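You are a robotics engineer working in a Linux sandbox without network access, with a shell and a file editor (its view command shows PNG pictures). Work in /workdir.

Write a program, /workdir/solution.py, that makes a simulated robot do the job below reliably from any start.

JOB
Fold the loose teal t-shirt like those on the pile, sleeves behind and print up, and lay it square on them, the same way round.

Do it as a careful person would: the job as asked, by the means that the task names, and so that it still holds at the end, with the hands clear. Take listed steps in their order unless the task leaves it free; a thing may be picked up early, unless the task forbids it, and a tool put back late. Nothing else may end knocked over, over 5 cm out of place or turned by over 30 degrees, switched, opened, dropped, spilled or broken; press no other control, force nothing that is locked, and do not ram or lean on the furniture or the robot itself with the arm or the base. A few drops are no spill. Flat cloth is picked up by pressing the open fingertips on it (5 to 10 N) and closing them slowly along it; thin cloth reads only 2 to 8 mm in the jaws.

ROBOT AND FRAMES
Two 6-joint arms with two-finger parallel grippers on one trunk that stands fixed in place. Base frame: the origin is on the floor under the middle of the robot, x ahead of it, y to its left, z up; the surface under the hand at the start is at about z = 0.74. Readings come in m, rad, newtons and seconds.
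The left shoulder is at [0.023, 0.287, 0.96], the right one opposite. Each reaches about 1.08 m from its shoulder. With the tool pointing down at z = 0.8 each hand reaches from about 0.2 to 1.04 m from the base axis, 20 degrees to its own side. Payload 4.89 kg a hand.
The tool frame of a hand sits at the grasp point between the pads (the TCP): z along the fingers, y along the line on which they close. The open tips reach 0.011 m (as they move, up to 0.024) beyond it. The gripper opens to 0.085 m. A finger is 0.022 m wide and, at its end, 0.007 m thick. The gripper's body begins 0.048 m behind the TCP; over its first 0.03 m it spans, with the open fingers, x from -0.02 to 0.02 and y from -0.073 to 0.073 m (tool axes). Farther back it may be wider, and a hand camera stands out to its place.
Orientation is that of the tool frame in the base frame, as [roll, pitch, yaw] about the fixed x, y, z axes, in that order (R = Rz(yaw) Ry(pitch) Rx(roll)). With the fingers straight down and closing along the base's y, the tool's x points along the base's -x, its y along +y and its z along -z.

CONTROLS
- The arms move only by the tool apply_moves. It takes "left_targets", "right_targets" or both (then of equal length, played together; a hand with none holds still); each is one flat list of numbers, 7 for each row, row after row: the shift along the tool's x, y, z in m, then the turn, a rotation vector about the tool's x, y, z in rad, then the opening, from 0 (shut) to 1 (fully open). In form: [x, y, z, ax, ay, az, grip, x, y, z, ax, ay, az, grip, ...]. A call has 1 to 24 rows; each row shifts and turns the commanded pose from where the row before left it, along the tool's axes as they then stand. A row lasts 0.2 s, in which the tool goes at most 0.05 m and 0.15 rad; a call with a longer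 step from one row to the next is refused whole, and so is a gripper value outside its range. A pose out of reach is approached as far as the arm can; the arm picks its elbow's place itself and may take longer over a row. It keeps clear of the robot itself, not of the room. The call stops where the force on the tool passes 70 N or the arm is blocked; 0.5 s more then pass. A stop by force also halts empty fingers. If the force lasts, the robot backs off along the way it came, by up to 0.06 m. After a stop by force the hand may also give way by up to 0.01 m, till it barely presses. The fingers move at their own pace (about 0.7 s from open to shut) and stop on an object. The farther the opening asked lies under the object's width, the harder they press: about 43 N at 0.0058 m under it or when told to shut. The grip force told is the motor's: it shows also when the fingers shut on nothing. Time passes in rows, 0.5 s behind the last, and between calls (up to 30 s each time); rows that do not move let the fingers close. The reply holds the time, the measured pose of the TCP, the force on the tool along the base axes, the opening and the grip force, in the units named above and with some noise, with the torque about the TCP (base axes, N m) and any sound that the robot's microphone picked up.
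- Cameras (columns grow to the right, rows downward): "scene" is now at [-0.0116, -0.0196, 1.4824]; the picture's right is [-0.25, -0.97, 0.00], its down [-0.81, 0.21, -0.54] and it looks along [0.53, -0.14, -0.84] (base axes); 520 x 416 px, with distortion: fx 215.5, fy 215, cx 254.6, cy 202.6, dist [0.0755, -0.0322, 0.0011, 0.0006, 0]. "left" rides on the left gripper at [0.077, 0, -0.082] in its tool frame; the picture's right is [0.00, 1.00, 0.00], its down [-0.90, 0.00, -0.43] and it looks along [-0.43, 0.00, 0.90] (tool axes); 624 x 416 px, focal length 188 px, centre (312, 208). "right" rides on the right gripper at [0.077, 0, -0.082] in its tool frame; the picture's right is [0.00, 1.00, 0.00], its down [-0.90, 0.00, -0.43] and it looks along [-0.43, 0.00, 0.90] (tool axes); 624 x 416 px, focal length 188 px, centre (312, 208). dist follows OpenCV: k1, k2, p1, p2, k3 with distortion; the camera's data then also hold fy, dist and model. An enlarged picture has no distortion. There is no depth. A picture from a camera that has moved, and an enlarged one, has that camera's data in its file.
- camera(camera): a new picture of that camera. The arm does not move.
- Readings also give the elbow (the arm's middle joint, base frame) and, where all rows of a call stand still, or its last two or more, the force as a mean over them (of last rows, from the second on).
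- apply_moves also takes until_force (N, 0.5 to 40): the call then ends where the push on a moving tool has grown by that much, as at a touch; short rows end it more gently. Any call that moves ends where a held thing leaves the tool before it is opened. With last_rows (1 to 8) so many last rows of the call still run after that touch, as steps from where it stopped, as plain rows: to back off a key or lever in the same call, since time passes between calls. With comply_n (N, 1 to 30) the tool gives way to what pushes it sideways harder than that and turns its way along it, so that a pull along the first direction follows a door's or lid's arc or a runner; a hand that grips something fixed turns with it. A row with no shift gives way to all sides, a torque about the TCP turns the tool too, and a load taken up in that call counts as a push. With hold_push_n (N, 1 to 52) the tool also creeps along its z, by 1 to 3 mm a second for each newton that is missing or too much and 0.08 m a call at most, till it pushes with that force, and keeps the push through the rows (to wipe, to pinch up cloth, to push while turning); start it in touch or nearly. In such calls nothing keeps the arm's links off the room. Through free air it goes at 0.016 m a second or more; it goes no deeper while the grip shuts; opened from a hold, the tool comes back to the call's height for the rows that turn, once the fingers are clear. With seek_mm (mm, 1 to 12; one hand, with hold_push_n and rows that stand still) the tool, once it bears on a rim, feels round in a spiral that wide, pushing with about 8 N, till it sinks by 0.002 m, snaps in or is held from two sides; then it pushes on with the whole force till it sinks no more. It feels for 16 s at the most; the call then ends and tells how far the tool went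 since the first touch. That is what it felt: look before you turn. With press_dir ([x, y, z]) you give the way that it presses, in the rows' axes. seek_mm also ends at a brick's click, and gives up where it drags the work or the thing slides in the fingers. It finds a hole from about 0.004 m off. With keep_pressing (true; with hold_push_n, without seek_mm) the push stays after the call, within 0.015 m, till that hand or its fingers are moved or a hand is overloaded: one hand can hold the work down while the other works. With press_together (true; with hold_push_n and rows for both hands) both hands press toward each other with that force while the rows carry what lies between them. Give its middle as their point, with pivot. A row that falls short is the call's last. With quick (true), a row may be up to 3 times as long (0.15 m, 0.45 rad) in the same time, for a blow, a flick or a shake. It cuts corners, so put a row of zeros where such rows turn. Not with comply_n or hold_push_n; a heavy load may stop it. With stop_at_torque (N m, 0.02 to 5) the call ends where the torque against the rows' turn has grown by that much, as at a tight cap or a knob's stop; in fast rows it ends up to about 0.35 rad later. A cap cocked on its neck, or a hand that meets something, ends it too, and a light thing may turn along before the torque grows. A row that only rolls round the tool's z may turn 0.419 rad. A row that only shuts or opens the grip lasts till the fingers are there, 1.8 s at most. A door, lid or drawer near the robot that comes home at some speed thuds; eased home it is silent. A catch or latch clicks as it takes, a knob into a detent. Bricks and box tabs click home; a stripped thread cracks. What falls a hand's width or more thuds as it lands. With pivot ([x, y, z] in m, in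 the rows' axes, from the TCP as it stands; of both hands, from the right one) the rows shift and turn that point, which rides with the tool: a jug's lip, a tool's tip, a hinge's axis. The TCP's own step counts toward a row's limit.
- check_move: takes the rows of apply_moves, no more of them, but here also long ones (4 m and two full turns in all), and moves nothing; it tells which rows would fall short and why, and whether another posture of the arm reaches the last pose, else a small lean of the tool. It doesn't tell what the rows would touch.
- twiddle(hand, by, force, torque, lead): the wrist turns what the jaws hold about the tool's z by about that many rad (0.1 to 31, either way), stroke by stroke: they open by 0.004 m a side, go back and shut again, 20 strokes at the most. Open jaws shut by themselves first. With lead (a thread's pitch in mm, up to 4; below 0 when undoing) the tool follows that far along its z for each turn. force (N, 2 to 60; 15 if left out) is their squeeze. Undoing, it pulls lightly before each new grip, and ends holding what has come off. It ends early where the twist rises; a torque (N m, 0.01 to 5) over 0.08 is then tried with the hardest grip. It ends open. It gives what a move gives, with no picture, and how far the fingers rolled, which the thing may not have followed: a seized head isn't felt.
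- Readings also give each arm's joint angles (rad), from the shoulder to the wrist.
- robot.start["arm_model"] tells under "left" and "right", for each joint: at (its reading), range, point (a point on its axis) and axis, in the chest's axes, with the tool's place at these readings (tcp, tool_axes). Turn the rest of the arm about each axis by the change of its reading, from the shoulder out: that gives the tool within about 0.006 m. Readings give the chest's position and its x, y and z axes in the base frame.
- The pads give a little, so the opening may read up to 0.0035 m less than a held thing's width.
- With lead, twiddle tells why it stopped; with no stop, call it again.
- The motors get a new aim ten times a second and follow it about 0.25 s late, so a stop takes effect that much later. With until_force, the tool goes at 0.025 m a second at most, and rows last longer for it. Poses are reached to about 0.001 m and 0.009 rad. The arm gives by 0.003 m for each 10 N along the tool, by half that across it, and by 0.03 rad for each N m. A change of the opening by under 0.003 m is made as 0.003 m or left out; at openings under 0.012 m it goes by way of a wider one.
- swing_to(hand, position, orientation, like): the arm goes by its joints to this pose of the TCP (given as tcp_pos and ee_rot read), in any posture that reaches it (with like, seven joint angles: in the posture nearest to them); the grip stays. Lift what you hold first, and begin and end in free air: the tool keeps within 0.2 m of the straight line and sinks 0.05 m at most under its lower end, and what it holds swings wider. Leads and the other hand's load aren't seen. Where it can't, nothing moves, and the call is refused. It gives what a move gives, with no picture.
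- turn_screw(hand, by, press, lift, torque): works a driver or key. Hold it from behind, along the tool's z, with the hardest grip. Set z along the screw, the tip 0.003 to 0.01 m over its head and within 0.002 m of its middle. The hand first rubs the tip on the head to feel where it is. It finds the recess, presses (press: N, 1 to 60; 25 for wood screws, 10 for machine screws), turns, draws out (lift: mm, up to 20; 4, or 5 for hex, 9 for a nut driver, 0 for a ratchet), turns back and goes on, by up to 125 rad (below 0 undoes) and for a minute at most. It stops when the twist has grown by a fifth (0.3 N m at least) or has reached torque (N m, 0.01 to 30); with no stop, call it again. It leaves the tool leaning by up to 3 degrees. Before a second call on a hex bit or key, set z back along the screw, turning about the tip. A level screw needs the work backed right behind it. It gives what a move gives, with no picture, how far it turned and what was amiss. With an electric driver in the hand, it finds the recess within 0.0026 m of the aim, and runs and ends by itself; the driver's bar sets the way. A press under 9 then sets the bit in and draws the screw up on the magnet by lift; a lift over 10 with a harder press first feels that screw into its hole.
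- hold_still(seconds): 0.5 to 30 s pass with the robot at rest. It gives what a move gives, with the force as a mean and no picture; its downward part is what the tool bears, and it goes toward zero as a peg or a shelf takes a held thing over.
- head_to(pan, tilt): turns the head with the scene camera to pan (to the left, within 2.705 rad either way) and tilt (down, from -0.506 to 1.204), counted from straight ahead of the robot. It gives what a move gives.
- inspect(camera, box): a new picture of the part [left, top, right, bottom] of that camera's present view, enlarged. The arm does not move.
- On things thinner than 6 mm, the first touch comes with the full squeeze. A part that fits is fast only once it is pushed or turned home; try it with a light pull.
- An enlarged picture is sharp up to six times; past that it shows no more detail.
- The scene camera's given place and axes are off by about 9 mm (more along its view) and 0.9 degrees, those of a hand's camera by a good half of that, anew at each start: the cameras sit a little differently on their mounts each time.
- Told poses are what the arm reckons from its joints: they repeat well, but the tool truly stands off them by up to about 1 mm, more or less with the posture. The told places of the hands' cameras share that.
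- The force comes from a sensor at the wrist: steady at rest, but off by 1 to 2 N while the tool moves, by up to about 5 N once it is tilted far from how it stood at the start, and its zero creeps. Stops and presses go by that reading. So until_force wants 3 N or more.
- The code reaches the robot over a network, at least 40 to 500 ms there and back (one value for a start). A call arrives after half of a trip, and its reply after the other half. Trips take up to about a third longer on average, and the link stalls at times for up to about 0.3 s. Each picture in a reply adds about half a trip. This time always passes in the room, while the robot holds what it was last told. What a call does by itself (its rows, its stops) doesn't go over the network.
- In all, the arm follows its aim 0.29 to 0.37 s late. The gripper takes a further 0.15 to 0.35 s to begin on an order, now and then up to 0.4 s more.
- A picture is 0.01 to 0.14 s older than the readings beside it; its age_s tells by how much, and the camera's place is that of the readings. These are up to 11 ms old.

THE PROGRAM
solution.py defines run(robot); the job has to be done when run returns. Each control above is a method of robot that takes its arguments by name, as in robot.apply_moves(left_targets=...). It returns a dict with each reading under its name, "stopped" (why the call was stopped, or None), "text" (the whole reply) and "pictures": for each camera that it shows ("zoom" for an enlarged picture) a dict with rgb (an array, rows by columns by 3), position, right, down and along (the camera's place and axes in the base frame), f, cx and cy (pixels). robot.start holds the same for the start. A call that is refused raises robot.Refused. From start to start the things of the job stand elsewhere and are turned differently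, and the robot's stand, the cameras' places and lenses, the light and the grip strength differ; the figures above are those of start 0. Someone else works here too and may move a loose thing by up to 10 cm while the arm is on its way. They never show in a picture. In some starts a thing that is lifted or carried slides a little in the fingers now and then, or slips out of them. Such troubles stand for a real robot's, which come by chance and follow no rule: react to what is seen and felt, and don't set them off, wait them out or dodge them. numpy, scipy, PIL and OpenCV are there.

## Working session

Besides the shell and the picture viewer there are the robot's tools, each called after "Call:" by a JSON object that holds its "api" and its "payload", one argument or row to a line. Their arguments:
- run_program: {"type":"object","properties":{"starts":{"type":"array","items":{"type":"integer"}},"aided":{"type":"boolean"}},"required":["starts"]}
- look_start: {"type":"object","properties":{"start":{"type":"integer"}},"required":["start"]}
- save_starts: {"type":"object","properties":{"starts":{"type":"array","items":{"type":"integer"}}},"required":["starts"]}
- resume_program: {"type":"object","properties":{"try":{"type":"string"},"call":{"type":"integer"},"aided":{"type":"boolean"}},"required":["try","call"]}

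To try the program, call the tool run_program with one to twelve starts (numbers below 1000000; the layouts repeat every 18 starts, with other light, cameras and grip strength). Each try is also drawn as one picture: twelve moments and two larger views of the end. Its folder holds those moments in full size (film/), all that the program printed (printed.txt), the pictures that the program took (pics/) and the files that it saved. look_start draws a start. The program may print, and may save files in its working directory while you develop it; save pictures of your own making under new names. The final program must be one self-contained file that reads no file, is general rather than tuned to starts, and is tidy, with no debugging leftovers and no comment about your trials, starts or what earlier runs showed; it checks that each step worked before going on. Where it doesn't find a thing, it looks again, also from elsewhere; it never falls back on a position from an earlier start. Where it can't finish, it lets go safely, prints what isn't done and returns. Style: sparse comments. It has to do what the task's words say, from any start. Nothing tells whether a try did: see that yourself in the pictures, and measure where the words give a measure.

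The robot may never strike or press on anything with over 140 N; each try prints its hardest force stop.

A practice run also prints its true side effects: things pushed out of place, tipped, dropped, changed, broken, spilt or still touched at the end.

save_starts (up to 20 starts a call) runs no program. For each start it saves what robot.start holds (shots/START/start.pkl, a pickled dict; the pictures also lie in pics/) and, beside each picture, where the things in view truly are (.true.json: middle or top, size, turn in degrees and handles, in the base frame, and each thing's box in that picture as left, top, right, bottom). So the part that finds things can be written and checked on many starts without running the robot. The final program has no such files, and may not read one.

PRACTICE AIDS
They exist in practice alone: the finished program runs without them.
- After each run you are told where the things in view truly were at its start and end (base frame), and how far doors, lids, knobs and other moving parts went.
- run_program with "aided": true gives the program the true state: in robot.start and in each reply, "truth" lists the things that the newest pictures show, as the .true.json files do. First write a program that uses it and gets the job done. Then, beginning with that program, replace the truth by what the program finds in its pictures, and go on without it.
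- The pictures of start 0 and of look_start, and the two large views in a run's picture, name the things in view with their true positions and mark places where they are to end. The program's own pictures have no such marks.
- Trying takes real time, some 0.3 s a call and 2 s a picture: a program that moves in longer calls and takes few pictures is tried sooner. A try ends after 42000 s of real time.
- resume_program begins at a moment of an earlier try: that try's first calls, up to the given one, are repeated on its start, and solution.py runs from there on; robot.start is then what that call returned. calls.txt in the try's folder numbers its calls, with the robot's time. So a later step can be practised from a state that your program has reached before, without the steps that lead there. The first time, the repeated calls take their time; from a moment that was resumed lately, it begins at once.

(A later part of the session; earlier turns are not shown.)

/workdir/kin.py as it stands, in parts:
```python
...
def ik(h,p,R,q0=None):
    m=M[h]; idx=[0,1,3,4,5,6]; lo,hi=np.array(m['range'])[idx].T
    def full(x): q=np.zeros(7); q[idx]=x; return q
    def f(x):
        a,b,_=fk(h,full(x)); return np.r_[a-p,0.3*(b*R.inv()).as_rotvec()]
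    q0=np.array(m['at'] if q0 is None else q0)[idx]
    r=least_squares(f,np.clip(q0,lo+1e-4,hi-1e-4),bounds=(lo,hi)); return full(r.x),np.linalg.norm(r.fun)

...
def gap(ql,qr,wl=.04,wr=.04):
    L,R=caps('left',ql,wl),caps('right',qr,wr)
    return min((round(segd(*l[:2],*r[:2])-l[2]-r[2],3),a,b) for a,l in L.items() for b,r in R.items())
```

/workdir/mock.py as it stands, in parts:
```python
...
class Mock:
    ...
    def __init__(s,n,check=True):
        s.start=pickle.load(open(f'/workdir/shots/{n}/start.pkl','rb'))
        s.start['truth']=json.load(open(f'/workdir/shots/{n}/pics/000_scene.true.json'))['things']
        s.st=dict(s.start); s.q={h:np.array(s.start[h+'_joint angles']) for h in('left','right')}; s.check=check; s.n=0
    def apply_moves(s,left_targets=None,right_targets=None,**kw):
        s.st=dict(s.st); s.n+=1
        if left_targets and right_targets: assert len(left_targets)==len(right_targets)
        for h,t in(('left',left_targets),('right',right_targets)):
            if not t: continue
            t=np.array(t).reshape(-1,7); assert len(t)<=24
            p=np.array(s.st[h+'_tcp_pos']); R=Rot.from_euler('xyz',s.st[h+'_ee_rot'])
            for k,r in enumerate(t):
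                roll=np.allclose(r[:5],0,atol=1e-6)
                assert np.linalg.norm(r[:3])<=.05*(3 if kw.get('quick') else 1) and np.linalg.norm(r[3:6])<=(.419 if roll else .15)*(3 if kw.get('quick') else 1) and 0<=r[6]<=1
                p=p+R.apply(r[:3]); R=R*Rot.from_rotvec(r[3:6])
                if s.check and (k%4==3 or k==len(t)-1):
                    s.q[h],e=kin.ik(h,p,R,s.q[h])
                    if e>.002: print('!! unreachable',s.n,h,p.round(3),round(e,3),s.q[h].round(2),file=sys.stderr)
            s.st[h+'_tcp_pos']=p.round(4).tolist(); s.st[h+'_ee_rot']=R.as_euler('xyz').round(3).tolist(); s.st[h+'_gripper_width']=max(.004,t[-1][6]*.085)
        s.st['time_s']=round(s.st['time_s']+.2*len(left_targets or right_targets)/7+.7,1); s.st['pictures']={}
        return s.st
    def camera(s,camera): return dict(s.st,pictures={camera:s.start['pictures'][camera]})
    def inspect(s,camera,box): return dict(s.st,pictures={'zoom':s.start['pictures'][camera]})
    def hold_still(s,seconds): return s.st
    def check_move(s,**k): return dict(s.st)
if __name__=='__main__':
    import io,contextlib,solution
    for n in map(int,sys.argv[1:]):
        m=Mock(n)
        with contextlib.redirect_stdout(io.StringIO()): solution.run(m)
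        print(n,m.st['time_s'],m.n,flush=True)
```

```bash
cd /workdir; cat > exp/lib2.py <<'EOF'
import time
import numpy as np
import cv2
from scipy.spatial.transform import Rotation as Rot

HANDS = ("left", "right")
SIDE = dict(left=1, right=-1)
DOWN = Rot.from_matrix([[-1, 0, 0], [0, 1, 0], [0, 0, -1]])
TABLE = 0.74
Z = np.array([0, 0, 1.0])
LOG = []


def log(*a):
    LOG.append(" ".join(str(x) for x in a))
    open("log.txt", "w").write("\n".join(LOG) + "\n")


def ext(w):
    return 0.011 + np.sqrt(0.0568 ** 2 - (w / 2 - 0.0054) ** 2) - 0.04304


def W(tip, R, w):
    return (np.array(tip) - R.apply([0, 0, ext(w)]), R, w / 0.085)


class Frame:
    def __init__(s, o, a):
        s.o, s.a = np.array([o[0], o[1], 0.0]), a
        s.U = np.array([np.cos(a), np.sin(a), 0]); s.V = np.cross(Z, s.U)

    def __call__(s, u, v, z):
        return s.o + u * s.U + v * s.V + z * Z

    def uv(s, p):
        d = np.array(p, float)[:2] - s.o[:2]
        return np.array([d @ s.U[:2], d @ s.V[:2]])

    def tool(s, yaw=0.0, fu=0.0, fv=0.0):
        """fingers lean toward +u by fu and toward +v by fv"""
        return Rot.from_rotvec(-s.V * fu) * Rot.from_rotvec(s.U * fv) * Rot.from_rotvec([0, 0, s.a + yaw]) * DOWN


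class Rig:
    def __init__(s, robot):
        s.robot = robot
        s.last = robot.start
        s.cmd = {h: (s.pos(h), s.rot(h), min(1.0, s.width(h) / 0.085)) for h in HANDS}
        s.t0 = time.time()
        s.n = 0

    def pos(s, h):
        return np.array(s.last[h + "_tcp_pos"])

    def rot(s, h):
        return Rot.from_euler("xyz", s.last[h + "_ee_rot"])

    def width(s, h):
        return s.last[h + "_gripper_width"]

    def force(s, h):
        return np.array(s.last[h + "_ft_force"])

    def show(s, tag):
        l = s.last
        log(f"[{tag}] call={s.n} t={l['time_s']} real={time.time()-s.t0:.0f} stop={l.get('stopped')}")
        for h in HANDS:
            log("   ", h, l[h + "_tcp_pos"], "err", ((s.pos(h) - s.cmd[h][0]) * 1000).round(1).tolist(), round((s.rot(h).inv() * s.cmd[h][1]).magnitude(), 3), "F", l[h + "_ft_force"], "w", l[h + "_gripper_width"], l[h + "_gripper_force"])

    def move(s, step=0.048, turn=0.145, kw={}, **paths):
        paths = {h: (p if isinstance(p, list) else [p]) for h, p in paths.items()}
        cur = {h: s.cmd[h] for h in paths}
        poses = []
        for k in range(len(next(iter(paths.values())))):
            nxt = {h: tuple(c if x is None else x for c, x in zip(cur[h], paths[h][k])) for h in paths}
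            n = max(max(1, int(np.ceil(np.linalg.norm(nxt[h][0] - cur[h][0]) / step)), int(np.ceil((cur[h][1].inv() * nxt[h][1]).magnitude() / turn))) for h in paths)
            for f in np.arange(1, n + 1) / n:
                poses.append({h: (cur[h][0] + f * (nxt[h][0] - cur[h][0]), cur[h][1] * Rot.from_rotvec(f * (cur[h][1].inv() * nxt[h][1]).as_rotvec()), cur[h][2] + f * (nxt[h][2] - cur[h][2])) for h in paths})
            cur = nxt
        for i in range(0, len(poses), 24):
            args = {}
            for h in paths:
                rows, (p, R, g) = [], s.cmd[h]
                for q in poses[i:i + 24]:
                    rows += [*R.inv().apply(q[h][0] - p), *(R.inv() * q[h][1]).as_rotvec(), np.clip(q[h][2], 0, 1)]
                    p, R, g = q[h]
                args[h + "_targets"] = [float(x) for x in rows]
                s.cmd[h] = (p, R, g)
            s.last = s.robot.apply_moves(**args, **kw); s.n += 1
            off = False
            for h in paths:
                if s.last["stopped"] or kw or np.linalg.norm(s.pos(h) - s.cmd[h][0]) > 0.012 or (s.rot(h).inv() * s.cmd[h][1]).magnitude() > 0.06:
                    if not kw:
                        s.show("OFF " + h); log(s.last.get("text", "")[:400])
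                    off = True
            if off:
                for h in paths:
                    s.cmd[h] = (s.pos(h), s.rot(h), s.cmd[h][2])
                if s.last["stopped"]:
                    break
        return s.last

    def cam(s, c):
        r = s.robot.camera(camera=c); s.n += 1
        s.truth = r.get("truth")
        return r["pictures"][c]

    def zoom(s, c, box):
        r = s.robot.inspect(camera=c, box=[int(x) for x in box]); s.n += 1
        s.truth = r.get("truth")
        return r["pictures"]["zoom"]

    def look_at(s, p, r=0.2):
        c = s.robot.start["pictures"]["scene"]
        d = np.array(p) - c["position"]; z = d @ c["along"]
        x, y, k = c["cx"] + c["f"] * (d @ c["right"]) / z, c["cy"] + c["f"] * (d @ c["down"]) / z, c["f"] * r / z
        return s.zoom("scene", [max(0, x - 1.25 * k), max(0, y - k), min(519, x + 1.25 * k), min(415, y + k)])

    def state(s, F, tag):
        t = [x for x in s.truth or [] if "own_corners" in x]
        if not t:
            log("TRUTH", tag, None); return None
        t = t[0]
        f = lambda p: [*F.uv(p).round(3).tolist(), round(p[2] - TABLE, 3)]
        log("TRUTH", tag, "centre", f(t["centre"]), "top", round(t["top_z"] - TABLE, 3), "neck", f(t["neck"]), "\n    corners", [f(p) for p in t["corners"]], "\n    own", [f(p) for p in t["own_corners"]], {k: v for k, v in t.items() if k not in ("name", "centre", "corners", "top_z", "own_corners", "neck", "box")})
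        return t


def shirt_frame(truth):
    t = [x for x in truth if "own_corners" in x][0]
    oc = np.array(t["own_corners"]); hem = (oc[0] + oc[1])[:2] / 2
    d = np.array(t["neck"][:2]) - hem
    return Frame(hem, np.arctan2(d[1], d[0]))


def pile_frame(truth):
    pile = max([t for t in truth if "size" in t], key=lambda t: t["centre"][2])
    return Frame(pile["centre"], np.radians(pile["yaw"] + 90))


def pinch(g, spots, n=8, peek=False):
    """spots: hand -> (inner finger place, outward unit, rotation, opening)"""
    g.move(**{h: [W(p + o * w0 / 2 + Z * dz, R, w0) for dz in (0.1, 0.035, 0.015, 0.007, 0.003, 0)] for h, (p, o, R, w0) in spots.items()})
    g.show("pressed")
    g.move(**{h: [W(p + o * w / 2, R, w) for w in [*np.linspace(w0, 0, n + 1)[1:], 0]] for h, (p, o, R, w0) in spots.items()})
    g.show("pinched")
    if peek:
        g.zoom("right", [212, 200, 412, 333])


def fold(g, spots, reach, end_z, sweep, high=0.85, n=12, w_open=0.025, lean=None):
    paths, out = {}, {}
    for h, (p, o, R, w0) in spots.items():
        paths[h] = []
        for f in np.arange(1, n + 1) / n:
            tip = np.r_[p[:2], TABLE + 0.002] + o * reach[h] * (np.cos(np.pi * f) - 1) + Z * (reach[h] * high * np.sin(np.pi * f) + (end_z[h] - 0.002) * f)
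            R1 = R if lean is None else Rot.from_rotvec(lean * f) * R
            paths[h].append(W(tip, R1, 0))
        out[h] = [W(tip, R1, w_open)] * 3 + [W(tip - o * sweep[h] * f, R1, w_open) for f in (.25, .5, .75, 1)] + [W(tip - o * sweep[h] + Z * 0.09, R1, w_open)]
    g.move(**paths); g.show("over")
    g.move(**out)


def overview(g, S, u=0.25, tag=None, gap=0.17, z=0.98):
    g.move(**{h: (S(u, s * gap, z), S.tool(-s * np.pi / 2), 1.0) for h, s in SIDE.items()})
    if tag:
        g.cam("left"); g.cam("right"); g.look_at(S(u, 0, TABLE), 0.26)
        return g.state(S, tag)


def side_folds(g, S):
    for s, far, near in ((1, "left", "right"), (-1, "right", "left")):
        overview(g, S)
        z = TABLE + 0.0003
        spots = {far: (S(0.368, s * 0.243, z), s * S.V, S.tool(), 0.033), near: (S(0.04, s * 0.153, z), s * S.V, S.tool(), 0.037)}
        g.move(**{far: (S(0.37, s * 0.2, 0.95), S.tool(), 0.4), near: (S(0.04, -s * 0.08, 0.95), S.tool(), 0.4)})
        pinch(g, spots)
        fold(g, spots, {far: 0.243 - 0.12, near: 0.153 - 0.111}, {far: 0.011 if s == 1 else 0.015, near: 0.010}, {far: 0.05, near: 0.04})
        g.move(**{far: (S(0.37, s * 0.14, 0.93), None, None), near: (S(0.08, -s * 0.12, 0.93), None, None)})
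EOF
cat > exp/e4.py <<'EOF'


LAYOUT = {0.651: 0, 0.57: 1, 0.591: 2, 0.518: 3, 0.599: 4, 0.606: 5, 0.549: 6, 0.627: 7, 0.584: 8, 0.577: 9, 0.521: 10, 0.548: 11, 0.583: 12, 0.601: 13, 0.508: 14, 0.642: 15, 0.624: 16, 0.554: 17}
#        hem: depth, z, end_z, sweep | twist force | grip | release
VAR = {2: ((0.033, 0.0015, 0.016, 0.05), 3, ("tilt", 0.035), "sweep"),
       4: ((0.033, 0.0005, 0.013, 0.05), 6, ("tilt", 0.025), "back"),
       7: ((0.024, 0.0015, 0.016, 0.04), 10, ("flat", 0.035), "sweep"),
       8: ((0.024, 0.0005, 0.013, 0.04), 3, ("scoop", 0.03), "back"),
       9: ((0.042, 0.0010, 0.016, 0.06), 6, ("scoop", 0.045), "back"),
       12: ((0.033, 0.0010, 0.020, 0.05), 2, ("flat", 0.025), "up"),
       13: ((0.033, 0.0010, 0.016, 0.0), 6, ("tilt", 0.045), "sweep"),
       16: ((0.024, 0.0010, 0.016, 0.0), 4, ("tilt", 0.035), "up"),
       17: ((0.033, 0.0010, 0.011, 0.05), 0, ("tilt", 0.035), "sweep"),
       11: ((0.028, 0.0010, 0.014, 0.05), 0, ("scoop", 0.035), "back")}


def run(robot):
    g = Rig(robot)
    S, P = shirt_frame(robot.start["truth"]), pile_frame(robot.start["truth"])
    (depth, dz, end_z, sweep), push, (grip, bite), release = var = VAR[LAYOUT[robot.start["truth"][0]["centre"][0]]]
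    log("VARIANT", var)
    side_folds(g, S)
    t = overview(g, S, tag="strip")
    v0 = S.uv(t["neck"])[1]
    both = lambda x: dict(left=x, right=x)
    spots = {h: (S(depth, v0 + s * 0.086, TABLE + dz), -S.U, S.tool(-s * np.pi / 2), depth + 0.009) for h, s in SIDE.items()}
    pinch(g, spots, peek=True)
    fold(g, spots, both(0.238 - depth), both(end_z), both(sweep), n=16)
    t = overview(g, S, 0.36, "packet")
    uv = np.array([S.uv(p) for p in t["corners"]])
    uf = np.sort(uv[:, 0])[:2].mean()
    un = S.uv(t["neck"])[0] + 0.016
    L = un - uf
    log("length", L)
    uc = (uf + un) / 2
    if push:
        g.move(right=[W(S(uc, v0, TABLE + z), S.tool(np.pi / 2), 0.085) for z in (0.1, 0.04, 0.018)], left=[(S(0.25, 0.3, 0.95), None, None)] * 3)
        g.move(right=[W(S(uc, v0, TABLE + 0.018), S.tool(np.pi / 2), 0.085)], kw=dict(hold_push_n=push)); g.show("touch")
        z = g.pos("right")[2]
        log("tip height", z - ext(0.085) - TABLE)
        g.move(right=[(S(uc + (0.22 - uc) * f, v0, z), S.tool(np.pi / 2 - np.pi * f), 1.0) for f in np.arange(1, 25) / 24], kw=dict(hold_push_n=push)); g.show("twisted")
        g.cam("right")
        g.move(right=[(g.pos("right") + Z * 0.08, None, None)])
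        t = overview(g, S, 0.22, "twisted")
        uv = np.array([S.uv(p) for p in t["corners"]])
        k = np.argsort(uv[:, 0])[2:]
        way = -1
    else:
        k = np.argsort(uv[:, 0])[:2]
        way = 1
    a, b = sorted(uv[k], key=lambda p: -p[1])
    ang = np.clip(-np.arctan2(a[0] - b[0], a[1] - b[1]), -0.4, 0.4)
    F = Frame(S(*(a + b) / 2, 0), S.a + ang)
    log("fold end", a, b, ang)
    half = 0.083
    thick = 0.007

    def jaw(h, u_out, w, th, z=0.0):
        """outer finger's tip on the table at u_out (inward positive)"""
        s = SIDE[h]
        R = F.tool(-s * np.pi / 2, way * th)
        inward = way * F.U * np.cos(th) + Z * np.sin(th)
        return W(F(way * u_out, s * half, TABLE + z + 0.007 * np.sin(th)) + inward * w / 2, R, w)

    if grip == "flat":
        w0 = bite + 0.012
        g.move(**{h: [jaw(h, -0.012, w0, 0, z) for z in (0.1, 0.04, 0.02, 0.01, 0.006, 0.004)] for h in HANDS}); g.show("pressed")
        g.zoom("right", [182, 180, 442, 353])
        g.move(**{h: [jaw(h, bite - w, w, 0, 0.004) for w in [*np.linspace(w0, 0, 9)[1:], 0]] for h in HANDS})
        th = 0
    elif grip == "tilt":
        w0 = bite + 0.012
        tilt = lambda w: np.arcsin(0.005 / max(w + 0.007, 0.018))
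        g.move(**{h: [jaw(h, -0.012, w0, tilt(w0), z) for z in (0.1, 0.04, 0.02, 0.008, 0.003, -0.0005)] for h in HANDS}); g.show("pressed")
        g.zoom("right", [182, 180, 442, 353])
        g.move(**{h: [jaw(h, bite - w * np.cos(tilt(w)), w, tilt(w), -0.0005) for w in [*np.linspace(w0, 0, 9)[1:], 0]] for h in HANDS})
        th = tilt(0)
    else:
        th = np.radians(40); w0 = 0.04
        g.move(**{h: [jaw(h, -0.015, w0, th, z) for z in (0.1, 0.04, 0.02, 0.008, 0.003, -0.0005)] + [jaw(h, u, w0, th, -0.0005) for u in (-0.005, 0.005, 0.012)] for h in HANDS}); g.show("pressed")
        g.zoom("right", [182, 180, 442, 353])
        g.move(**{h: [jaw(h, 0.012 + (bite - 0.012) * (1 - w / w0), w, th, -0.0005) for w in [*np.linspace(w0, 0, 9)[1:], 0]] for h in HANDS})
    g.show("gripped")
    g.zoom("right", [182, 180, 442, 353]); g.look_at(F(way * 0.1, 0, TABLE)); g.state(F, "gripped")
    hang = L - bite + 0.005

    def pair(F, u, z, fu=0.0, fv=0.0, w=0.0, fu_right=None):
        return {h: W(F(u, s * half, z), F.tool(-s * np.pi / 2, fu if s == 1 or fu_right is None else fu_right, fv if s == 1 else 0), w) for h, s in SIDE.items()}

    def play(seq, **kw):
        g.move(**{h: [q[h] for q in seq] for h in HANDS}, **kw)

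    top = 0.802 + hang + 0.03
    seq = []
    for f in np.arange(1, 11) / 10:
        an = f * np.pi / 2
        seq.append(pair(F, way * (bite + 0.85 * hang * (1 - np.cos(an))), TABLE + 0.004 + hang * np.sin(an) + 0.015 * f, way * th * (1 - f)))
    u1 = way * (bite + 0.85 * hang)
    seq += [pair(F, u1, TABLE + hang + 0.05), pair(F, u1, top)]
    play(seq); g.show("lifted")
    g.cam("left"); g.look_at(F(u1, 0, top - 0.12)); g.state(F, "hang")
    o0, o1 = F(u1, 0, 0), P(-way * (0.122 + 0.03), 0, 0)
    lean = np.radians(35) if way < 0 else 0
    fv = -np.radians(25) if way < 0 else -np.radians(10)
    seq = []
    for f in 0.5 - 0.5 * np.cos(np.linspace(0, np.pi, 17)[1:]):
        seq.append(pair(Frame(o0 + (o1 - o0) * f, F.a + (P.a - F.a) * f), 0, top, lean * f, fv * f))
    play(seq + [seq[-1]] * 2); g.show("carried")
    g.cam("right"); g.look_at(P(0, 0, 0.9)); g.state(P, "carried")
    u0, ue, ze = -way * (0.122 + 0.025), way * (0.125 - bite), 0.802 + 0.014
    z0 = 0.802 + hang + 0.01
    end = -way * np.radians(35) if release == "back" else 0
    seq = []
    for f in np.arange(0, 15) / 14:
        seq.append(pair(P, u0 + (ue - u0) * f, z0 + (ze - z0) * f + 0.025 * np.sin(np.pi * f), lean + (end - lean) * f, fv * (1 - 0.7 * f), fu_right=lean + (end * 0.7 - lean) * f))
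    play(seq); g.show("laid")
    g.cam("left"); g.look_at(P(0, 0, 0.81)); g.state(P, "laid")
    last = lambda du, dz, w: pair(P, ue + way * du, ze + dz, end, fv * 0.3, w, fu_right=end * 0.7)
    if release == "sweep":
        play([last(0.007, 0, 0.03)] * 3 + [last(0.007 + d, 0, 0.03) for d in (0.012, 0.024, 0.036, 0.05)] + [last(0.06, 0.09, 0.03)])
    elif release == "back":
        play([last(0, 0.003, 0.03)] * 3 + [last(d, 0.003 + d * 0.4, 0.03) for d in (0.012, 0.024, 0.036, 0.05)] + [last(0.05, 0.09, 0.03)])
    else:
        play([last(0, 0, 0.03)] * 3 + [last(0, d, 0.03) for d in (0.012, 0.024, 0.05, 0.09)])
    g.move(left=[(P(-0.05, 0.2, 0.95), P.tool(-np.pi / 2), 1.0), (P(-0.05, 0.3, 0.95), None, None)], right=[(P(-0.03, -0.08, 0.97), P.tool(np.pi / 2), 1.0), (P(0.0, -0.0, 1.0), None, None)]); g.show("end")
    g.cam("left"); g.cam("right"); g.look_at(P(0, 0, 0.81), 0.16); g.state(P, "end")
EOF
cat exp/lib2.py exp/e4.py > solution.py
python3 - <<'EOF'
s=open('mock.py').read()
s=s[:s.index("    def apply_moves")]+'''    def apply_moves(s,left_targets=None,right_targets=None,**kw):
        s.st=dict(s.st); s.n+=1
        if left_targets and right_targets: assert len(left_targets)==len(right_targets)
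        T={h:np.array(t).reshape(-1,7) for h,t in(('left',left_targets),('right',right_targets)) if t}
        n=len(next(iter(T.values()))); assert n<=24
        said=set()
        for k in range(n):
            for h,t in T.items():
                r=t[k]; p,R=s.pose[h]
                roll=np.allclose(r[:5],0,atol=1e-6)
                assert np.linalg.norm(r[:3])<=.05*(3 if kw.get('quick') else 1) and np.linalg.norm(r[3:6])<=(.419 if roll else .15)*(3 if kw.get('quick') else 1) and 0<=r[6]<=1
                s.pose[h]=(p+R.apply(r[:3]),R*Rot.from_rotvec(r[3:6])); s.w[h]=r[6]*.085
            if s.check and (k%3==2 or k==n-1):
                for h in T:
                    s.q[h],e=kin.ik(h,*s.pose[h],s.q[h])
                    if e>.002 and h not in said: said.add(h); print('!! unreachable',s.n,k,h,s.pose[h][0].round(3),round(e,3),s.q[h].round(2),file=sys.stderr)
                gp=kin.gap(s.q['left'],s.q['right'],s.w['left'],s.w['right'])
                if gp[0]<.022 and 'gap' not in said: said.add('gap'); print('!! close',s.n,k,gp,s.pose['left'][0].round(3),s.pose['right'][0].round(3),file=sys.stderr)
        for h in T:
            p,R=s.pose[h]
            s.st[h+'_tcp_pos']=p.round(4).tolist(); s.st[h+'_ee_rot']=R.as_euler('xyz').round(3).tolist(); s.st[h+'_gripper_width']=max(.004,s.w[h]); s.st[h+'_joint angles']=s.q[h].round(3).tolist()
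        s.st['time_s']=round(s.st['time_s']+.2*n+.7,1); s.st['pictures']={}; s.st['stopped']=None
        return s.st
    def camera(s,camera): s.n+=1; return dict(s.st,pictures={camera:s.start['pictures'][camera]})
    def inspect(s,camera,box): s.n+=1; return dict(s.st,pictures={'zoom':s.start['pictures'][camera]})
    def hold_still(s,seconds): s.n+=1; return s.st
    def check_move(s,**k): s.n+=1; return dict(s.st)
def fake_state(solution):
    def state(g,F,tag):
        S=solution.shirt_frame(g.robot.start['truth'])
        u0,u1={'strip':(0,.5),'packet':(.25,.5)}.get(tag,(.095,.345))
        return dict(neck=S(.484,0,.74),corners=[S(u,v,.74) for u in(u0,u1) for v in(-.11,.11)])
    solution.Rig.state=state; solution.log=lambda *a:None
if __name__=='__main__':
    import io,contextlib,solution
    if hasattr(solution,'shirt_frame'): fake_state(solution)
    for n in map(int,sys.argv[1:]):
        m=Mock(n)
        with contextlib.redirect_stdout(io.StringIO()): solution.run(m)
        print(n,m.st['time_s'],m.n,flush=True)
'''
s=s.replace("s.check=check; s.n=0","s.check=check; s.n=0\n        s.pose={h:(np.array(s.st[h+'_tcp_pos']),Rot.from_euler('xyz',s.st[h+'_ee_rot'])) for h in s.q}; s.w={h:.085 for h in s.q}")
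open('mock.py','w').write(s)
EOF
time python3 mock.py 2 4 7 8 9 12 13 16 17 11 2>&1
```

```text
!! unreachable 33 8 right [0.558 0.015 0.903] 0.056 [0.46 0.48 0.   1.6  2.08 1.51 3.05]
!! unreachable 37 2 right [ 0.648 -0.012  0.893] 0.026 [-2.35 -1.52  0.    0.34 -1.15  1.6   2.26]
!! close 37 2 (np.float64(-0.024), 'w2', 'w1') [0.627 0.197 0.893] [ 0.648 -0.012  0.893]
!! unreachable 39 2 right [0.667 0.012 0.766] 0.079 [-2.35 -1.66  0.    0.37 -1.15  1.63  2.26]
!! close 39 2 (np.float64(-0.043), 'w2', 'w1') [0.651 0.177 0.766] [0.667 0.012 0.766]
!! unreachable 42 2 right [0.634 0.009 0.872] 0.038 [-2.34 -1.53  0.    0.27 -1.15  1.68  2.27]
!! close 42 2 (np.float64(-0.046), 'w2', 'w1') [0.617 0.174 0.872] [0.634 0.009 0.872]
!! close 45 2 (np.float64(-0.047), 'w2', 'w1') [0.463 0.116 1.076] [ 0.472 -0.051  1.076]
!! unreachable 48 2 right [ 0.543 -0.486  1.033] 0.031 [-2.84 -1.66  0.    1.6  -0.46  1.26  2.24]
!! close 48 5 (np.float64(0.013), 'w3', 'fore') [ 0.574 -0.308  0.999] [ 0.5   -0.466  1.   ]
!! unreachable 51 2 right [ 0.364 -0.402  0.84 ] 0.162 [-1.98 -1.66  0.    2.63  0.72  1.36  3.05]
!! close 51 5 (np.float64(0.006), 'knuckle', 'upper') [ 0.403 -0.234  0.84 ] [ 0.331 -0.387  0.84 ]
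!! unreachable 52 2 right [ 0.398 -0.416  0.96 ] 0.106 [-2.68 -1.66  0.    1.82  0.04  1.55  2.46]
!! close 52 2 (np.float64(0.015), 'w3', 'fore') [ 0.492 -0.181  0.945] [ 0.398 -0.416  0.96 ]
2 90.6 55
!! close 48 14 (np.float64(-0.002), 'w2', 'upper') [ 0.41  -0.376  0.836] [ 0.405 -0.545  0.838]
!! close 51 2 (np.float64(-0.002), 'w2', 'upper') [ 0.41  -0.376  0.838] [ 0.405 -0.545  0.841]
4 90.8 55
!! close 48 14 (np.float64(0.018), 'w2', 'w2') [ 0.376 -0.459  0.84 ] [ 0.443 -0.615  0.841]
!! close 51 2 (np.float64(0.017), 'w2', 'w2') [ 0.37  -0.462  0.84 ] [ 0.436 -0.617  0.84 ]
!! unreachable 51 8 left [ 0.321 -0.482  0.93 ] 0.004 [ 1.14  1.31  0.    0.03  1.49  1.57 -0.02]
7 89.8 55
!! unreachable 23 8 right [0.831 0.105 0.867] 0.015 [ 0.45  1.38  0.    0.03  1.44  1.57 -1.42]
!! unreachable 37 5 right [0.704 0.068 0.845] 0.048 [ 0.44  1.39  0.    0.03  0.83  1.46 -1.45]
!! unreachable 39 2 right [0.678 0.06  0.771] 0.022 [ 0.45  1.48  0.    0.03  0.87  1.46 -1.45]
!! unreachable 48 14 right [ 0.38  -0.412  0.838] 0.01 [-0.57 -0.22  0.    2.86  3.    1.37 -2.07]
!! unreachable 51 2 right [ 0.38  -0.412  0.841] 0.009 [-0.57 -0.24  0.    2.86  2.98  1.37 -2.07]
8 91.2 55
!! unreachable 33 5 right [0.534 0.04  0.885] 0.003 [0.56 0.52 0.   1.59 2.11 1.57 3.05]
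!! unreachable 37 2 right [ 0.612 -0.038  0.917] 0.026 [-2.43 -1.4   0.    0.03 -1.11  1.86  2.32]
!! close 37 2 (np.float64(0.014), 'w3', 'w1') [0.629 0.198 0.917] [ 0.612 -0.038  0.917]
!! unreachable 39 2 right [ 0.638 -0.004  0.771] 0.083 [-2.47 -1.64  0.    0.08 -1.15  2.03  2.25]
!! close 39 2 (np.float64(0.013), 'w3', 'w1') [0.65  0.161 0.771] [ 0.638 -0.004  0.771]
!! unreachable 42 2 right [ 0.603 -0.002  0.866] 0.037 [-2.4  -1.48  0.    0.04 -1.15  1.92  2.34]
!! close 42 2 (np.float64(-0.023), 'w3', 'fore') [0.615 0.164 0.865] [ 0.603 -0.002  0.866]
!! close 45 2 (np.float64(-0.033), 'w2', 'w1') [0.462 0.13  1.066] [ 0.446 -0.036  1.066]
!! unreachable 45 20 right [ 0.59  -0.532  1.062] 0.003 [-2.97 -1.66  0.    1.55 -0.66  1.29  1.98]
!! unreachable 48 2 right [ 0.556 -0.526  1.024] 0.038 [-2.97 -1.66  0.    1.6  -0.57  1.33  1.99]
!! close 48 2 (np.float64(0.014), 'w3', 'fore') [ 0.611 -0.36   1.022] [ 0.556 -0.526  1.024]
!! unreachable 51 2 right [ 0.375 -0.467  0.841] 0.094 [-1.84 -1.66  0.    2.82  1.01  1.03  3.05]
!! close 51 2 (np.float64(-0.048), 'w2', 'upper') [ 0.424 -0.305  0.838] [ 0.375 -0.467  0.841]
!! unreachable 52 2 right [ 0.391 -0.47   0.953] 0.095 [-2.73 -1.66  0.    2.    0.09  1.45  2.28]
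!! close 52 2 (np.float64(-0.038), 'w3', 'fore') [ 0.451 -0.242  0.94 ] [ 0.391 -0.47   0.953]
9 92.2 55
!! unreachable 33 8 right [ 0.547 -0.114  0.903] 0.021 [0.3  0.31 0.   1.85 2.17 1.55 3.05]
!! unreachable 37 2 right [ 0.637 -0.145  0.892] 0.021 [-2.49 -1.66  0.    0.68 -0.95  1.58  2.17]
!! close 37 2 (np.float64(-0.057), 'w2', 'w1') [0.628 0.064 0.892] [ 0.637 -0.145  0.892]
!! unreachable 39 2 right [ 0.659 -0.123  0.768] 0.057 [-2.49 -1.66  0.    0.38 -1.15  1.58  2.18]
!! close 39 2 (np.float64(-0.067), 'w2', 'fore') [0.652 0.043 0.768] [ 0.659 -0.123  0.768]
!! unreachable 42 2 right [ 0.626 -0.124  0.877] 0.028 [-2.46 -1.66  0.    0.64 -0.98  1.58  2.21]
!! close 42 2 (np.float64(-0.072), 'w2', 'fore') [0.619 0.042 0.877] [ 0.626 -0.124  0.877]
!! close 45 2 (np.float64(-0.058), 'w2', 'w1') [0.458 0.006 1.086] [ 0.47  -0.16   1.086]
!! unreachable 45 14 right [ 0.666 -0.469  1.082] 0.035 [-2.97 -1.57  0.    1.28 -0.88  1.6   1.41]
!! unreachable 48 2 right [ 0.633 -0.486  1.042] 0.042 [-2.97 -1.66  0.    1.41 -0.77  1.58  1.4 ]
!! close 48 2 (np.float64(-0.039), 'w3', 'fore') [ 0.571 -0.322  1.04 ] [ 0.633 -0.486  1.042]
!! unreachable 51 2 right [ 0.446 -0.557  0.84 ] 0.232 [-2.97 -1.66  0.    1.72 -0.12  1.49  1.37]
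!! close 51 2 (np.float64(0.012), 'w2', 'fore') [ 0.386 -0.399  0.84 ] [ 0.446 -0.557  0.84 ]
!! unreachable 52 2 right [ 0.511 -0.529  0.97 ] 0.095 [-2.97 -1.66  0.    1.33 -0.34  1.5   1.38]
12 89.2 55
13 90.2 55
!! unreachable 33 8 right [ 0.59  -0.076  0.903] 0.022 [0.34 0.43 0.   1.68 2.11 1.55 3.05]
!! unreachable 37 2 right [ 0.679 -0.105  0.893] 0.006 [-2.49 -1.5   0.    0.3  -1.15  1.61  2.15]
!! close 37 2 (np.float64(-0.046), 'w2', 'w1') [0.663 0.104 0.893] [ 0.679 -0.105  0.893]
!! unreachable 39 2 right [ 0.698 -0.082  0.766] 0.06 [-2.47 -1.66  0.    0.35 -1.15  1.62  2.15]
!! close 39 2 (np.float64(-0.061), 'w2', 'w1') [0.686 0.084 0.766] [ 0.698 -0.082  0.766]
!! unreachable 42 2 right [ 0.665 -0.084  0.872] 0.017 [-2.47 -1.5   0.    0.21 -1.15  1.67  2.16]
!! close 42 2 (np.float64(-0.068), 'w3', 'w1') [0.652 0.081 0.872] [ 0.665 -0.084  0.872]
!! close 45 2 (np.float64(-0.058), 'w2', 'w1') [0.492 0.03  1.076] [ 0.499 -0.137  1.076]
!! unreachable 45 14 right [ 0.558 -0.551  1.072] 0.012 [-2.97 -1.64  0.    1.62 -0.57  1.27  1.99]
!! unreachable 48 2 right [ 0.523 -0.543  1.033] 0.029 [-2.97 -1.66  0.    1.67 -0.45  1.32  2.02]
!! close 48 2 (np.float64(-0.003), 'w3', 'fore') [ 0.581 -0.378  1.032] [ 0.523 -0.543  1.033]
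!! unreachable 51 2 right [ 0.343 -0.481  0.84 ] 0.132 [-1.91 -1.66  0.    2.75  0.98  1.33  3.05]
!! close 51 6 (np.float64(-0.034), 'f2', 'upper') [ 0.398 -0.321  0.93 ] [ 0.343 -0.481  0.93 ]
!! unreachable 52 2 right [ 0.401 -0.498  0.97 ] 0.098 [-2.96 -1.66  0.    1.75 -0.01  1.56  2.09]
16 89.2 55
!! unreachable 33 11 right [0.777 0.081 1.077] 0.021 [ 0.45  1.11  0.    0.03  1.19  1.56 -1.3 ]
!! unreachable 43 8 left [ 0.676 -0.254  0.93 ] 0.002 [ 0.67  1.3   0.    0.03  1.37  1.53 -0.79]
17 77.8 47
!! unreachable 23 8 right [0.802 0.122 0.868] 0.004 [ 0.48  1.37  0.    0.03  1.41  1.57 -1.43]
!! unreachable 33 11 right [0.776 0.116 1.077] 0.034 [ 0.49  1.12  0.    0.03  1.23  1.56 -1.43]
11 78.8 47
real	0m46.284s
user	0m46.030s
sys	0m0.248s
```

```bash
cd /workdir; python3 - <<'EOF'
s=open('exp/lib2.py').read()
s=s.replace('''class Frame:''','''def links(h, pose):
    """spare reach and the capsules (a, b, radius) of an arm"""
    p, R, grip = pose
    s = SIDE[h]
    x, y, z = R.as_matrix().T
    base = np.array([0.06, 0.42 * s, 0.96])
    c = p - 0.242 * z
    d = (c - base)[:2]
    r = np.hypot(*d)
    if r < 0.17:
        return -1.0, None
    ang = np.arctan2(d[1], d[0]) + s * np.arcsin(0.127 / r)
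    f = np.array([np.cos(ang), np.sin(ang), 0])
    out = s * np.cross(Z, f)
    w = s * np.cross(z, out)
    w /= np.linalg.norm(w)
    p5 = c - 0.1 * w
    p4 = p5 + 0.127 * out
    e = p4 - base
    span = np.linalg.norm(e)
    rise = np.arctan2(e[2], e @ f) + np.arccos(np.clip((0.425 ** 2 + span ** 2 - 0.392 ** 2) / (0.85 * span), -1, 1))
    elbow = base + 0.425 * (f * np.cos(rise) + Z * np.sin(rise))
    k = y * (0.02 + grip * 0.034)
    return min(0.817 - span, span - 0.125, (3.0 - rise) * 0.1), [
        (base - 0.138 * out, elbow - 0.138 * out, 0.055), (elbow, p4, 0.04), (p4 + 0.02 * out, p5, 0.04), (p5 - 0.01 * w, c + 0.01 * w, 0.04),
        (c - 0.02 * z, p - 0.09 * z, 0.04), (p + 0.077 * x - 0.095 * z, p + 0.04 * x - 0.11 * z, 0.025), (p - 0.06 * z - k, p - 0.06 * z + k, 0.018)]


def clearance(A, B):
    a0, a1, ar = (np.array(x) for x in zip(*A))
    b0, b1, br = (np.array(x) for x in zip(*B))
    pts = a0[:, None, None] + np.linspace(0, 1, 10)[None, :, None, None] * (a1 - a0)[:, None, None] - b0
    e = b1 - b0
    t = np.clip((pts * e).sum(-1) / (e * e).sum(-1), 0, 1)
    return (np.linalg.norm(pts - t[..., None] * e, axis=-1).min(1) - ar[:, None] - br).min()


def leans(F, tips, want=0.0, w=0.0):
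    """the least leans (fu, fv) of both tools that keep the tips in reach and the arms apart"""
    cands = {}
    for h, s in SIDE.items():
        c = []
        for fu in np.radians(np.arange(-40, 61, 10)):
            for fv in np.radians(np.arange(0, 36, 7)):
                spare, caps = links(h, W(tips[h], F.tool(-s * np.pi / 2, fu, -s * fv), w))
                if caps:
                    c.append((abs(fu - want) + 1.5 * fv + 100 * max(0, 0.012 - spare), (fu, -s * fv), caps))
        cands[h] = sorted(c, key=lambda x: x[0])[:25]
    best = min(((l[0] + r[0] + 100 * max(0, 0.03 - clearance(l[2], r[2])), l[1], r[1]) for l in cands["left"] for r in cands["right"]))
    log("leans", round(best[0], 2), np.degrees(best[1:]).round().tolist())
    return dict(left=np.array(best[1]), right=np.array(best[2]))


def lean_out(h, tip, R):
    """rotation vector that leans the tool away from its shoulder till the tip is in reach"""
    d = np.r_[(tip - [0.06, 0.42 * SIDE[h], 0])[:2], 0]
    axis = np.cross(d / np.linalg.norm(d), Z)
    for a in np.arange(0, 0.9, 0.03):
        if links(h, W(tip, Rot.from_rotvec(axis * a) * R, 0))[0] > 0.008:
            break
    return axis * a


class Frame:''')
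s=s.replace('''        paths[h] = []
        for f in np.arange(1, n + 1) / n:''','''        paths[h] = []
        lean = lean_out(h, np.r_[p[:2], TABLE + 0.09] - o * (2 * reach[h] + sweep[h]), R)
        for f in np.arange(1, n + 1) / n:''')
s=s.replace("R1 = R if lean is None else Rot.from_rotvec(lean * f) * R","R1 = Rot.from_rotvec(lean * min(1, 1.3 * f)) * R").replace(", lean=None","")
open('exp/lib2.py','w').write(s)
s=open('exp/e4.py').read()
s=s.replace('''g.move(right=[(g.pos("right") + Z * 0.08, None, None)])''','''g.move(right=[(g.pos("right") + Z * 0.08, None, None), (S(0.22, -0.1, 0.93), S.tool(), None)])''')
i=s.index("    def pair("); j=s.index("    g.move(left=[(P(-0.05, 0.2")
s=s[:i]+'''    def pair(F, u, z, lean, w=0.0):
        return {h: W(F(u, s * half, z), F.tool(-s * np.pi / 2, *lean[h]), w) for h, s in SIDE.items()}

    def play(seq, **kw):
        g.move(**{h: [q[h] for q in seq] for h in HANDS}, **kw)

    tips = lambda F, u, z: {h: F(u, s * half, z) for h, s in SIDE.items()}
    mix = lambda a, b, f: {h: a[h] + (b[h] - a[h]) * f for h in HANDS}
    top = 0.802 + hang + 0.03
    u1 = way * (bite + 0.85 * hang)
    l0 = {h: np.array([way * th, 0]) for h in HANDS}
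    l1 = leans(F, tips(F, u1, top))
    seq = []
    for f in np.arange(1, 11) / 10:
        an = f * np.pi / 2
        seq.append(pair(F, way * (bite + 0.85 * hang * (1 - np.cos(an))), TABLE + 0.004 + hang * np.sin(an) + 0.015 * f, mix(l0, l1, f)))
    seq += [pair(F, u1, TABLE + hang + 0.05, l1), pair(F, u1, top, l1)]
    play(seq); g.show("lifted")
    g.cam("left"); g.look_at(F(u1, 0, top - 0.12)); g.state(F, "hang")
    u0, ue, ze = -way * (0.122 + 0.025), way * (0.125 - bite), 0.802 + 0.014
    z0 = 0.802 + hang + 0.01
    o0, o1 = F(u1, 0, 0), P(u0, 0, 0)
    l2 = leans(P, tips(P, u0, top), 0.3 if way < 0 else 0)
    l3 = leans(P, tips(P, ue + way * 0.05, ze + 0.03), -way * np.radians(35) if release == "back" else 0, 0.03)
    seq = []
    for f in 0.5 - 0.5 * np.cos(np.linspace(0, np.pi, 17)[1:]):
        seq.append(pair(Frame(o0 + (o1 - o0) * f, F.a + (P.a - F.a) * f), 0, top, mix(l1, l2, f)))
    play(seq + [seq[-1]] * 2); g.show("carried")
    g.cam("right"); g.look_at(P(0, 0, 0.9)); g.state(P, "carried")
    seq = []
    for f in np.arange(0, 15) / 14:
        seq.append(pair(P, u0 + (ue - u0) * f, z0 + (ze - z0) * f + 0.025 * np.sin(np.pi * f), mix(l2, l3, f)))
    play(seq); g.show("laid")
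    g.cam("left"); g.look_at(P(0, 0, 0.81)); g.state(P, "laid")
    last = lambda du, dz, w: pair(P, ue + way * du, ze + dz, l3, w)
    if release == "sweep":
        play([last(0.007, 0, 0.03)] * 3 + [last(0.007 + d, 0, 0.03) for d in (0.012, 0.024, 0.036, 0.05)] + [last(0.05, 0.07, 0.03)])
    elif release == "back":
        play([last(0, 0.003, 0.03)] * 3 + [last(d, 0.003 + d * 0.4, 0.03) for d in (0.012, 0.024, 0.036, 0.05)] + [last(0.05, 0.07, 0.03)])
    else:
        play([last(0, 0, 0.03)] * 3 + [last(0, d, 0.03) for d in (0.012, 0.024, 0.05, 0.07)])
'''+s[j:]
s=s.replace("g.move(left=[(P(-0.05, 0.2, 0.95), P.tool(-np.pi / 2), 1.0), (P(-0.05, 0.3, 0.95), None, None)], right=[(P(-0.03, -0.08, 0.97), P.tool(np.pi / 2), 1.0), (P(0.0, -0.0, 1.0), None, None)])",
 "g.move(left=[(P(-0.05, 0.22, 0.92), None, 1.0), (P(-0.05, 0.32, 0.95), P.tool(-np.pi / 2), None)], right=[(P(-0.05, -0.085, 0.95), None, 1.0), (P(0.0, -0.0, 1.0), P.tool(np.pi / 2), None)])")
open('exp/e4.py','w').write(s)
EOF
cat exp/lib2.py exp/e4.py > solution.py
python3 - <<'EOF'
import sys; sys.path.insert(0,'/workdir')
import solution as s, kin, numpy as np
F=s.Frame((0.5,-0.3),0.2)
for h in s.HANDS:
    pose=s.W(F(0,0.08*s.SIDE[h],0.85),F.tool(-s.SIDE[h]*np.pi/2,0.4,-0.3*s.SIDE[h]),0.0)
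    sp,c=s.links(h,pose); q,e=kin.ik(h,pose[0],pose[1]); k=kin.caps(h,q)
    print(sp,e); print(np.array([np.r_[x[0],x[1]] for x in c[:4]]).round(3)); print(np.array([np.r_[k[n][0],k[n][1]] for n in ('upper','fore','w1','w2')]).round(3))
EOF
time python3 mock.py 2 4 7 8 9 12 13 16 17 11 2>&1
```

```text
0.2092881543548386 9.074392639869571e-09
[[-0.047  0.333  0.96   0.118  0.13   1.295]
 [ 0.225  0.217  1.295  0.413 -0.014  1.04 ]
 [ 0.429 -0.002  1.04   0.315 -0.095  1.04 ]
 [ 0.309 -0.088  1.036  0.377 -0.171  1.089]]
[[-4.600e-02  3.320e-01  9.600e-01  1.210e-01  1.310e-01  1.295e+00]
 [ 2.220e-01  2.150e-01  1.295e+00  4.120e-01 -1.400e-02  1.040e+00]
 [ 4.270e-01 -1.000e-03  1.040e+00  3.190e-01 -9.100e-02  1.040e+00]
 [ 3.080e-01 -8.800e-02  1.036e+00  3.770e-01 -1.710e-01  1.089e+00]]
0.14736332975176922 6.849098289002122e-08
[[ 0.125 -0.298  0.96   0.141 -0.307  1.385]
 [ 0.077 -0.429  1.385  0.287 -0.541  1.073]
 [ 0.278 -0.558  1.073  0.347 -0.429  1.073]
 [ 0.338 -0.424  1.072  0.443 -0.48   1.086]]
[[ 0.127 -0.299  0.96   0.14  -0.307  1.385]
 [ 0.077 -0.421  1.385  0.286 -0.538  1.074]
 [ 0.276 -0.555  1.074  0.344 -0.433  1.074]
 [ 0.339 -0.422  1.073  0.443 -0.48   1.086]]
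2 90.6 55
4 90.4 55
7 89.8 55
!! unreachable 37 5 right [0.704 0.068 0.845] 0.048 [ 0.44  1.39  0.    0.03  0.83  1.46 -1.45]
!! unreachable 39 2 right [0.678 0.06  0.771] 0.022 [ 0.45  1.48  0.    0.03  0.87  1.46 -1.45]
8 90.8 55
9 92.0 55
12 89.4 55
13 90.2 55
16 89.2 55
17 77.8 47
11 79.2 47
real	0m48.203s
user	0m48.295s
sys	0m0.096s
```

```bash
cd /workdir; sed -i 's/^       8: ((0.024/       10: ((0.024/' exp/e4.py; cat exp/lib2.py exp/e4.py > solution.py; python3 mock.py 10 2>&1
```

```text
!! close 48 8 (np.float64(-0.023), 'w2', 'upper') [ 0.402 -0.386  0.954] [ 0.414 -0.559  0.955]
!! unreachable 48 11 right [ 0.36  -0.563  0.897] 0.027 [-1.41 -0.52  0.    2.78  2.25  0.85 -3.05]
!! unreachable 51 2 right [ 0.307 -0.568  0.834] 0.088 [-1.46 -0.2   0.    2.86  2.61  0.84 -3.05]
!! close 51 2 (np.float64(-0.042), 'w3', 'upper') [ 0.295 -0.393  0.834] [ 0.307 -0.568  0.834]
!! unreachable 52 2 right [ 0.342 -0.564  0.938] 0.059 [-1.44 -0.67  0.    2.73  2.04  0.78 -3.05]
!! close 52 2 (np.float64(-0.033), 'w2', 'upper') [ 0.323 -0.293  0.915] [ 0.342 -0.564  0.938]
10 92.2 55
```

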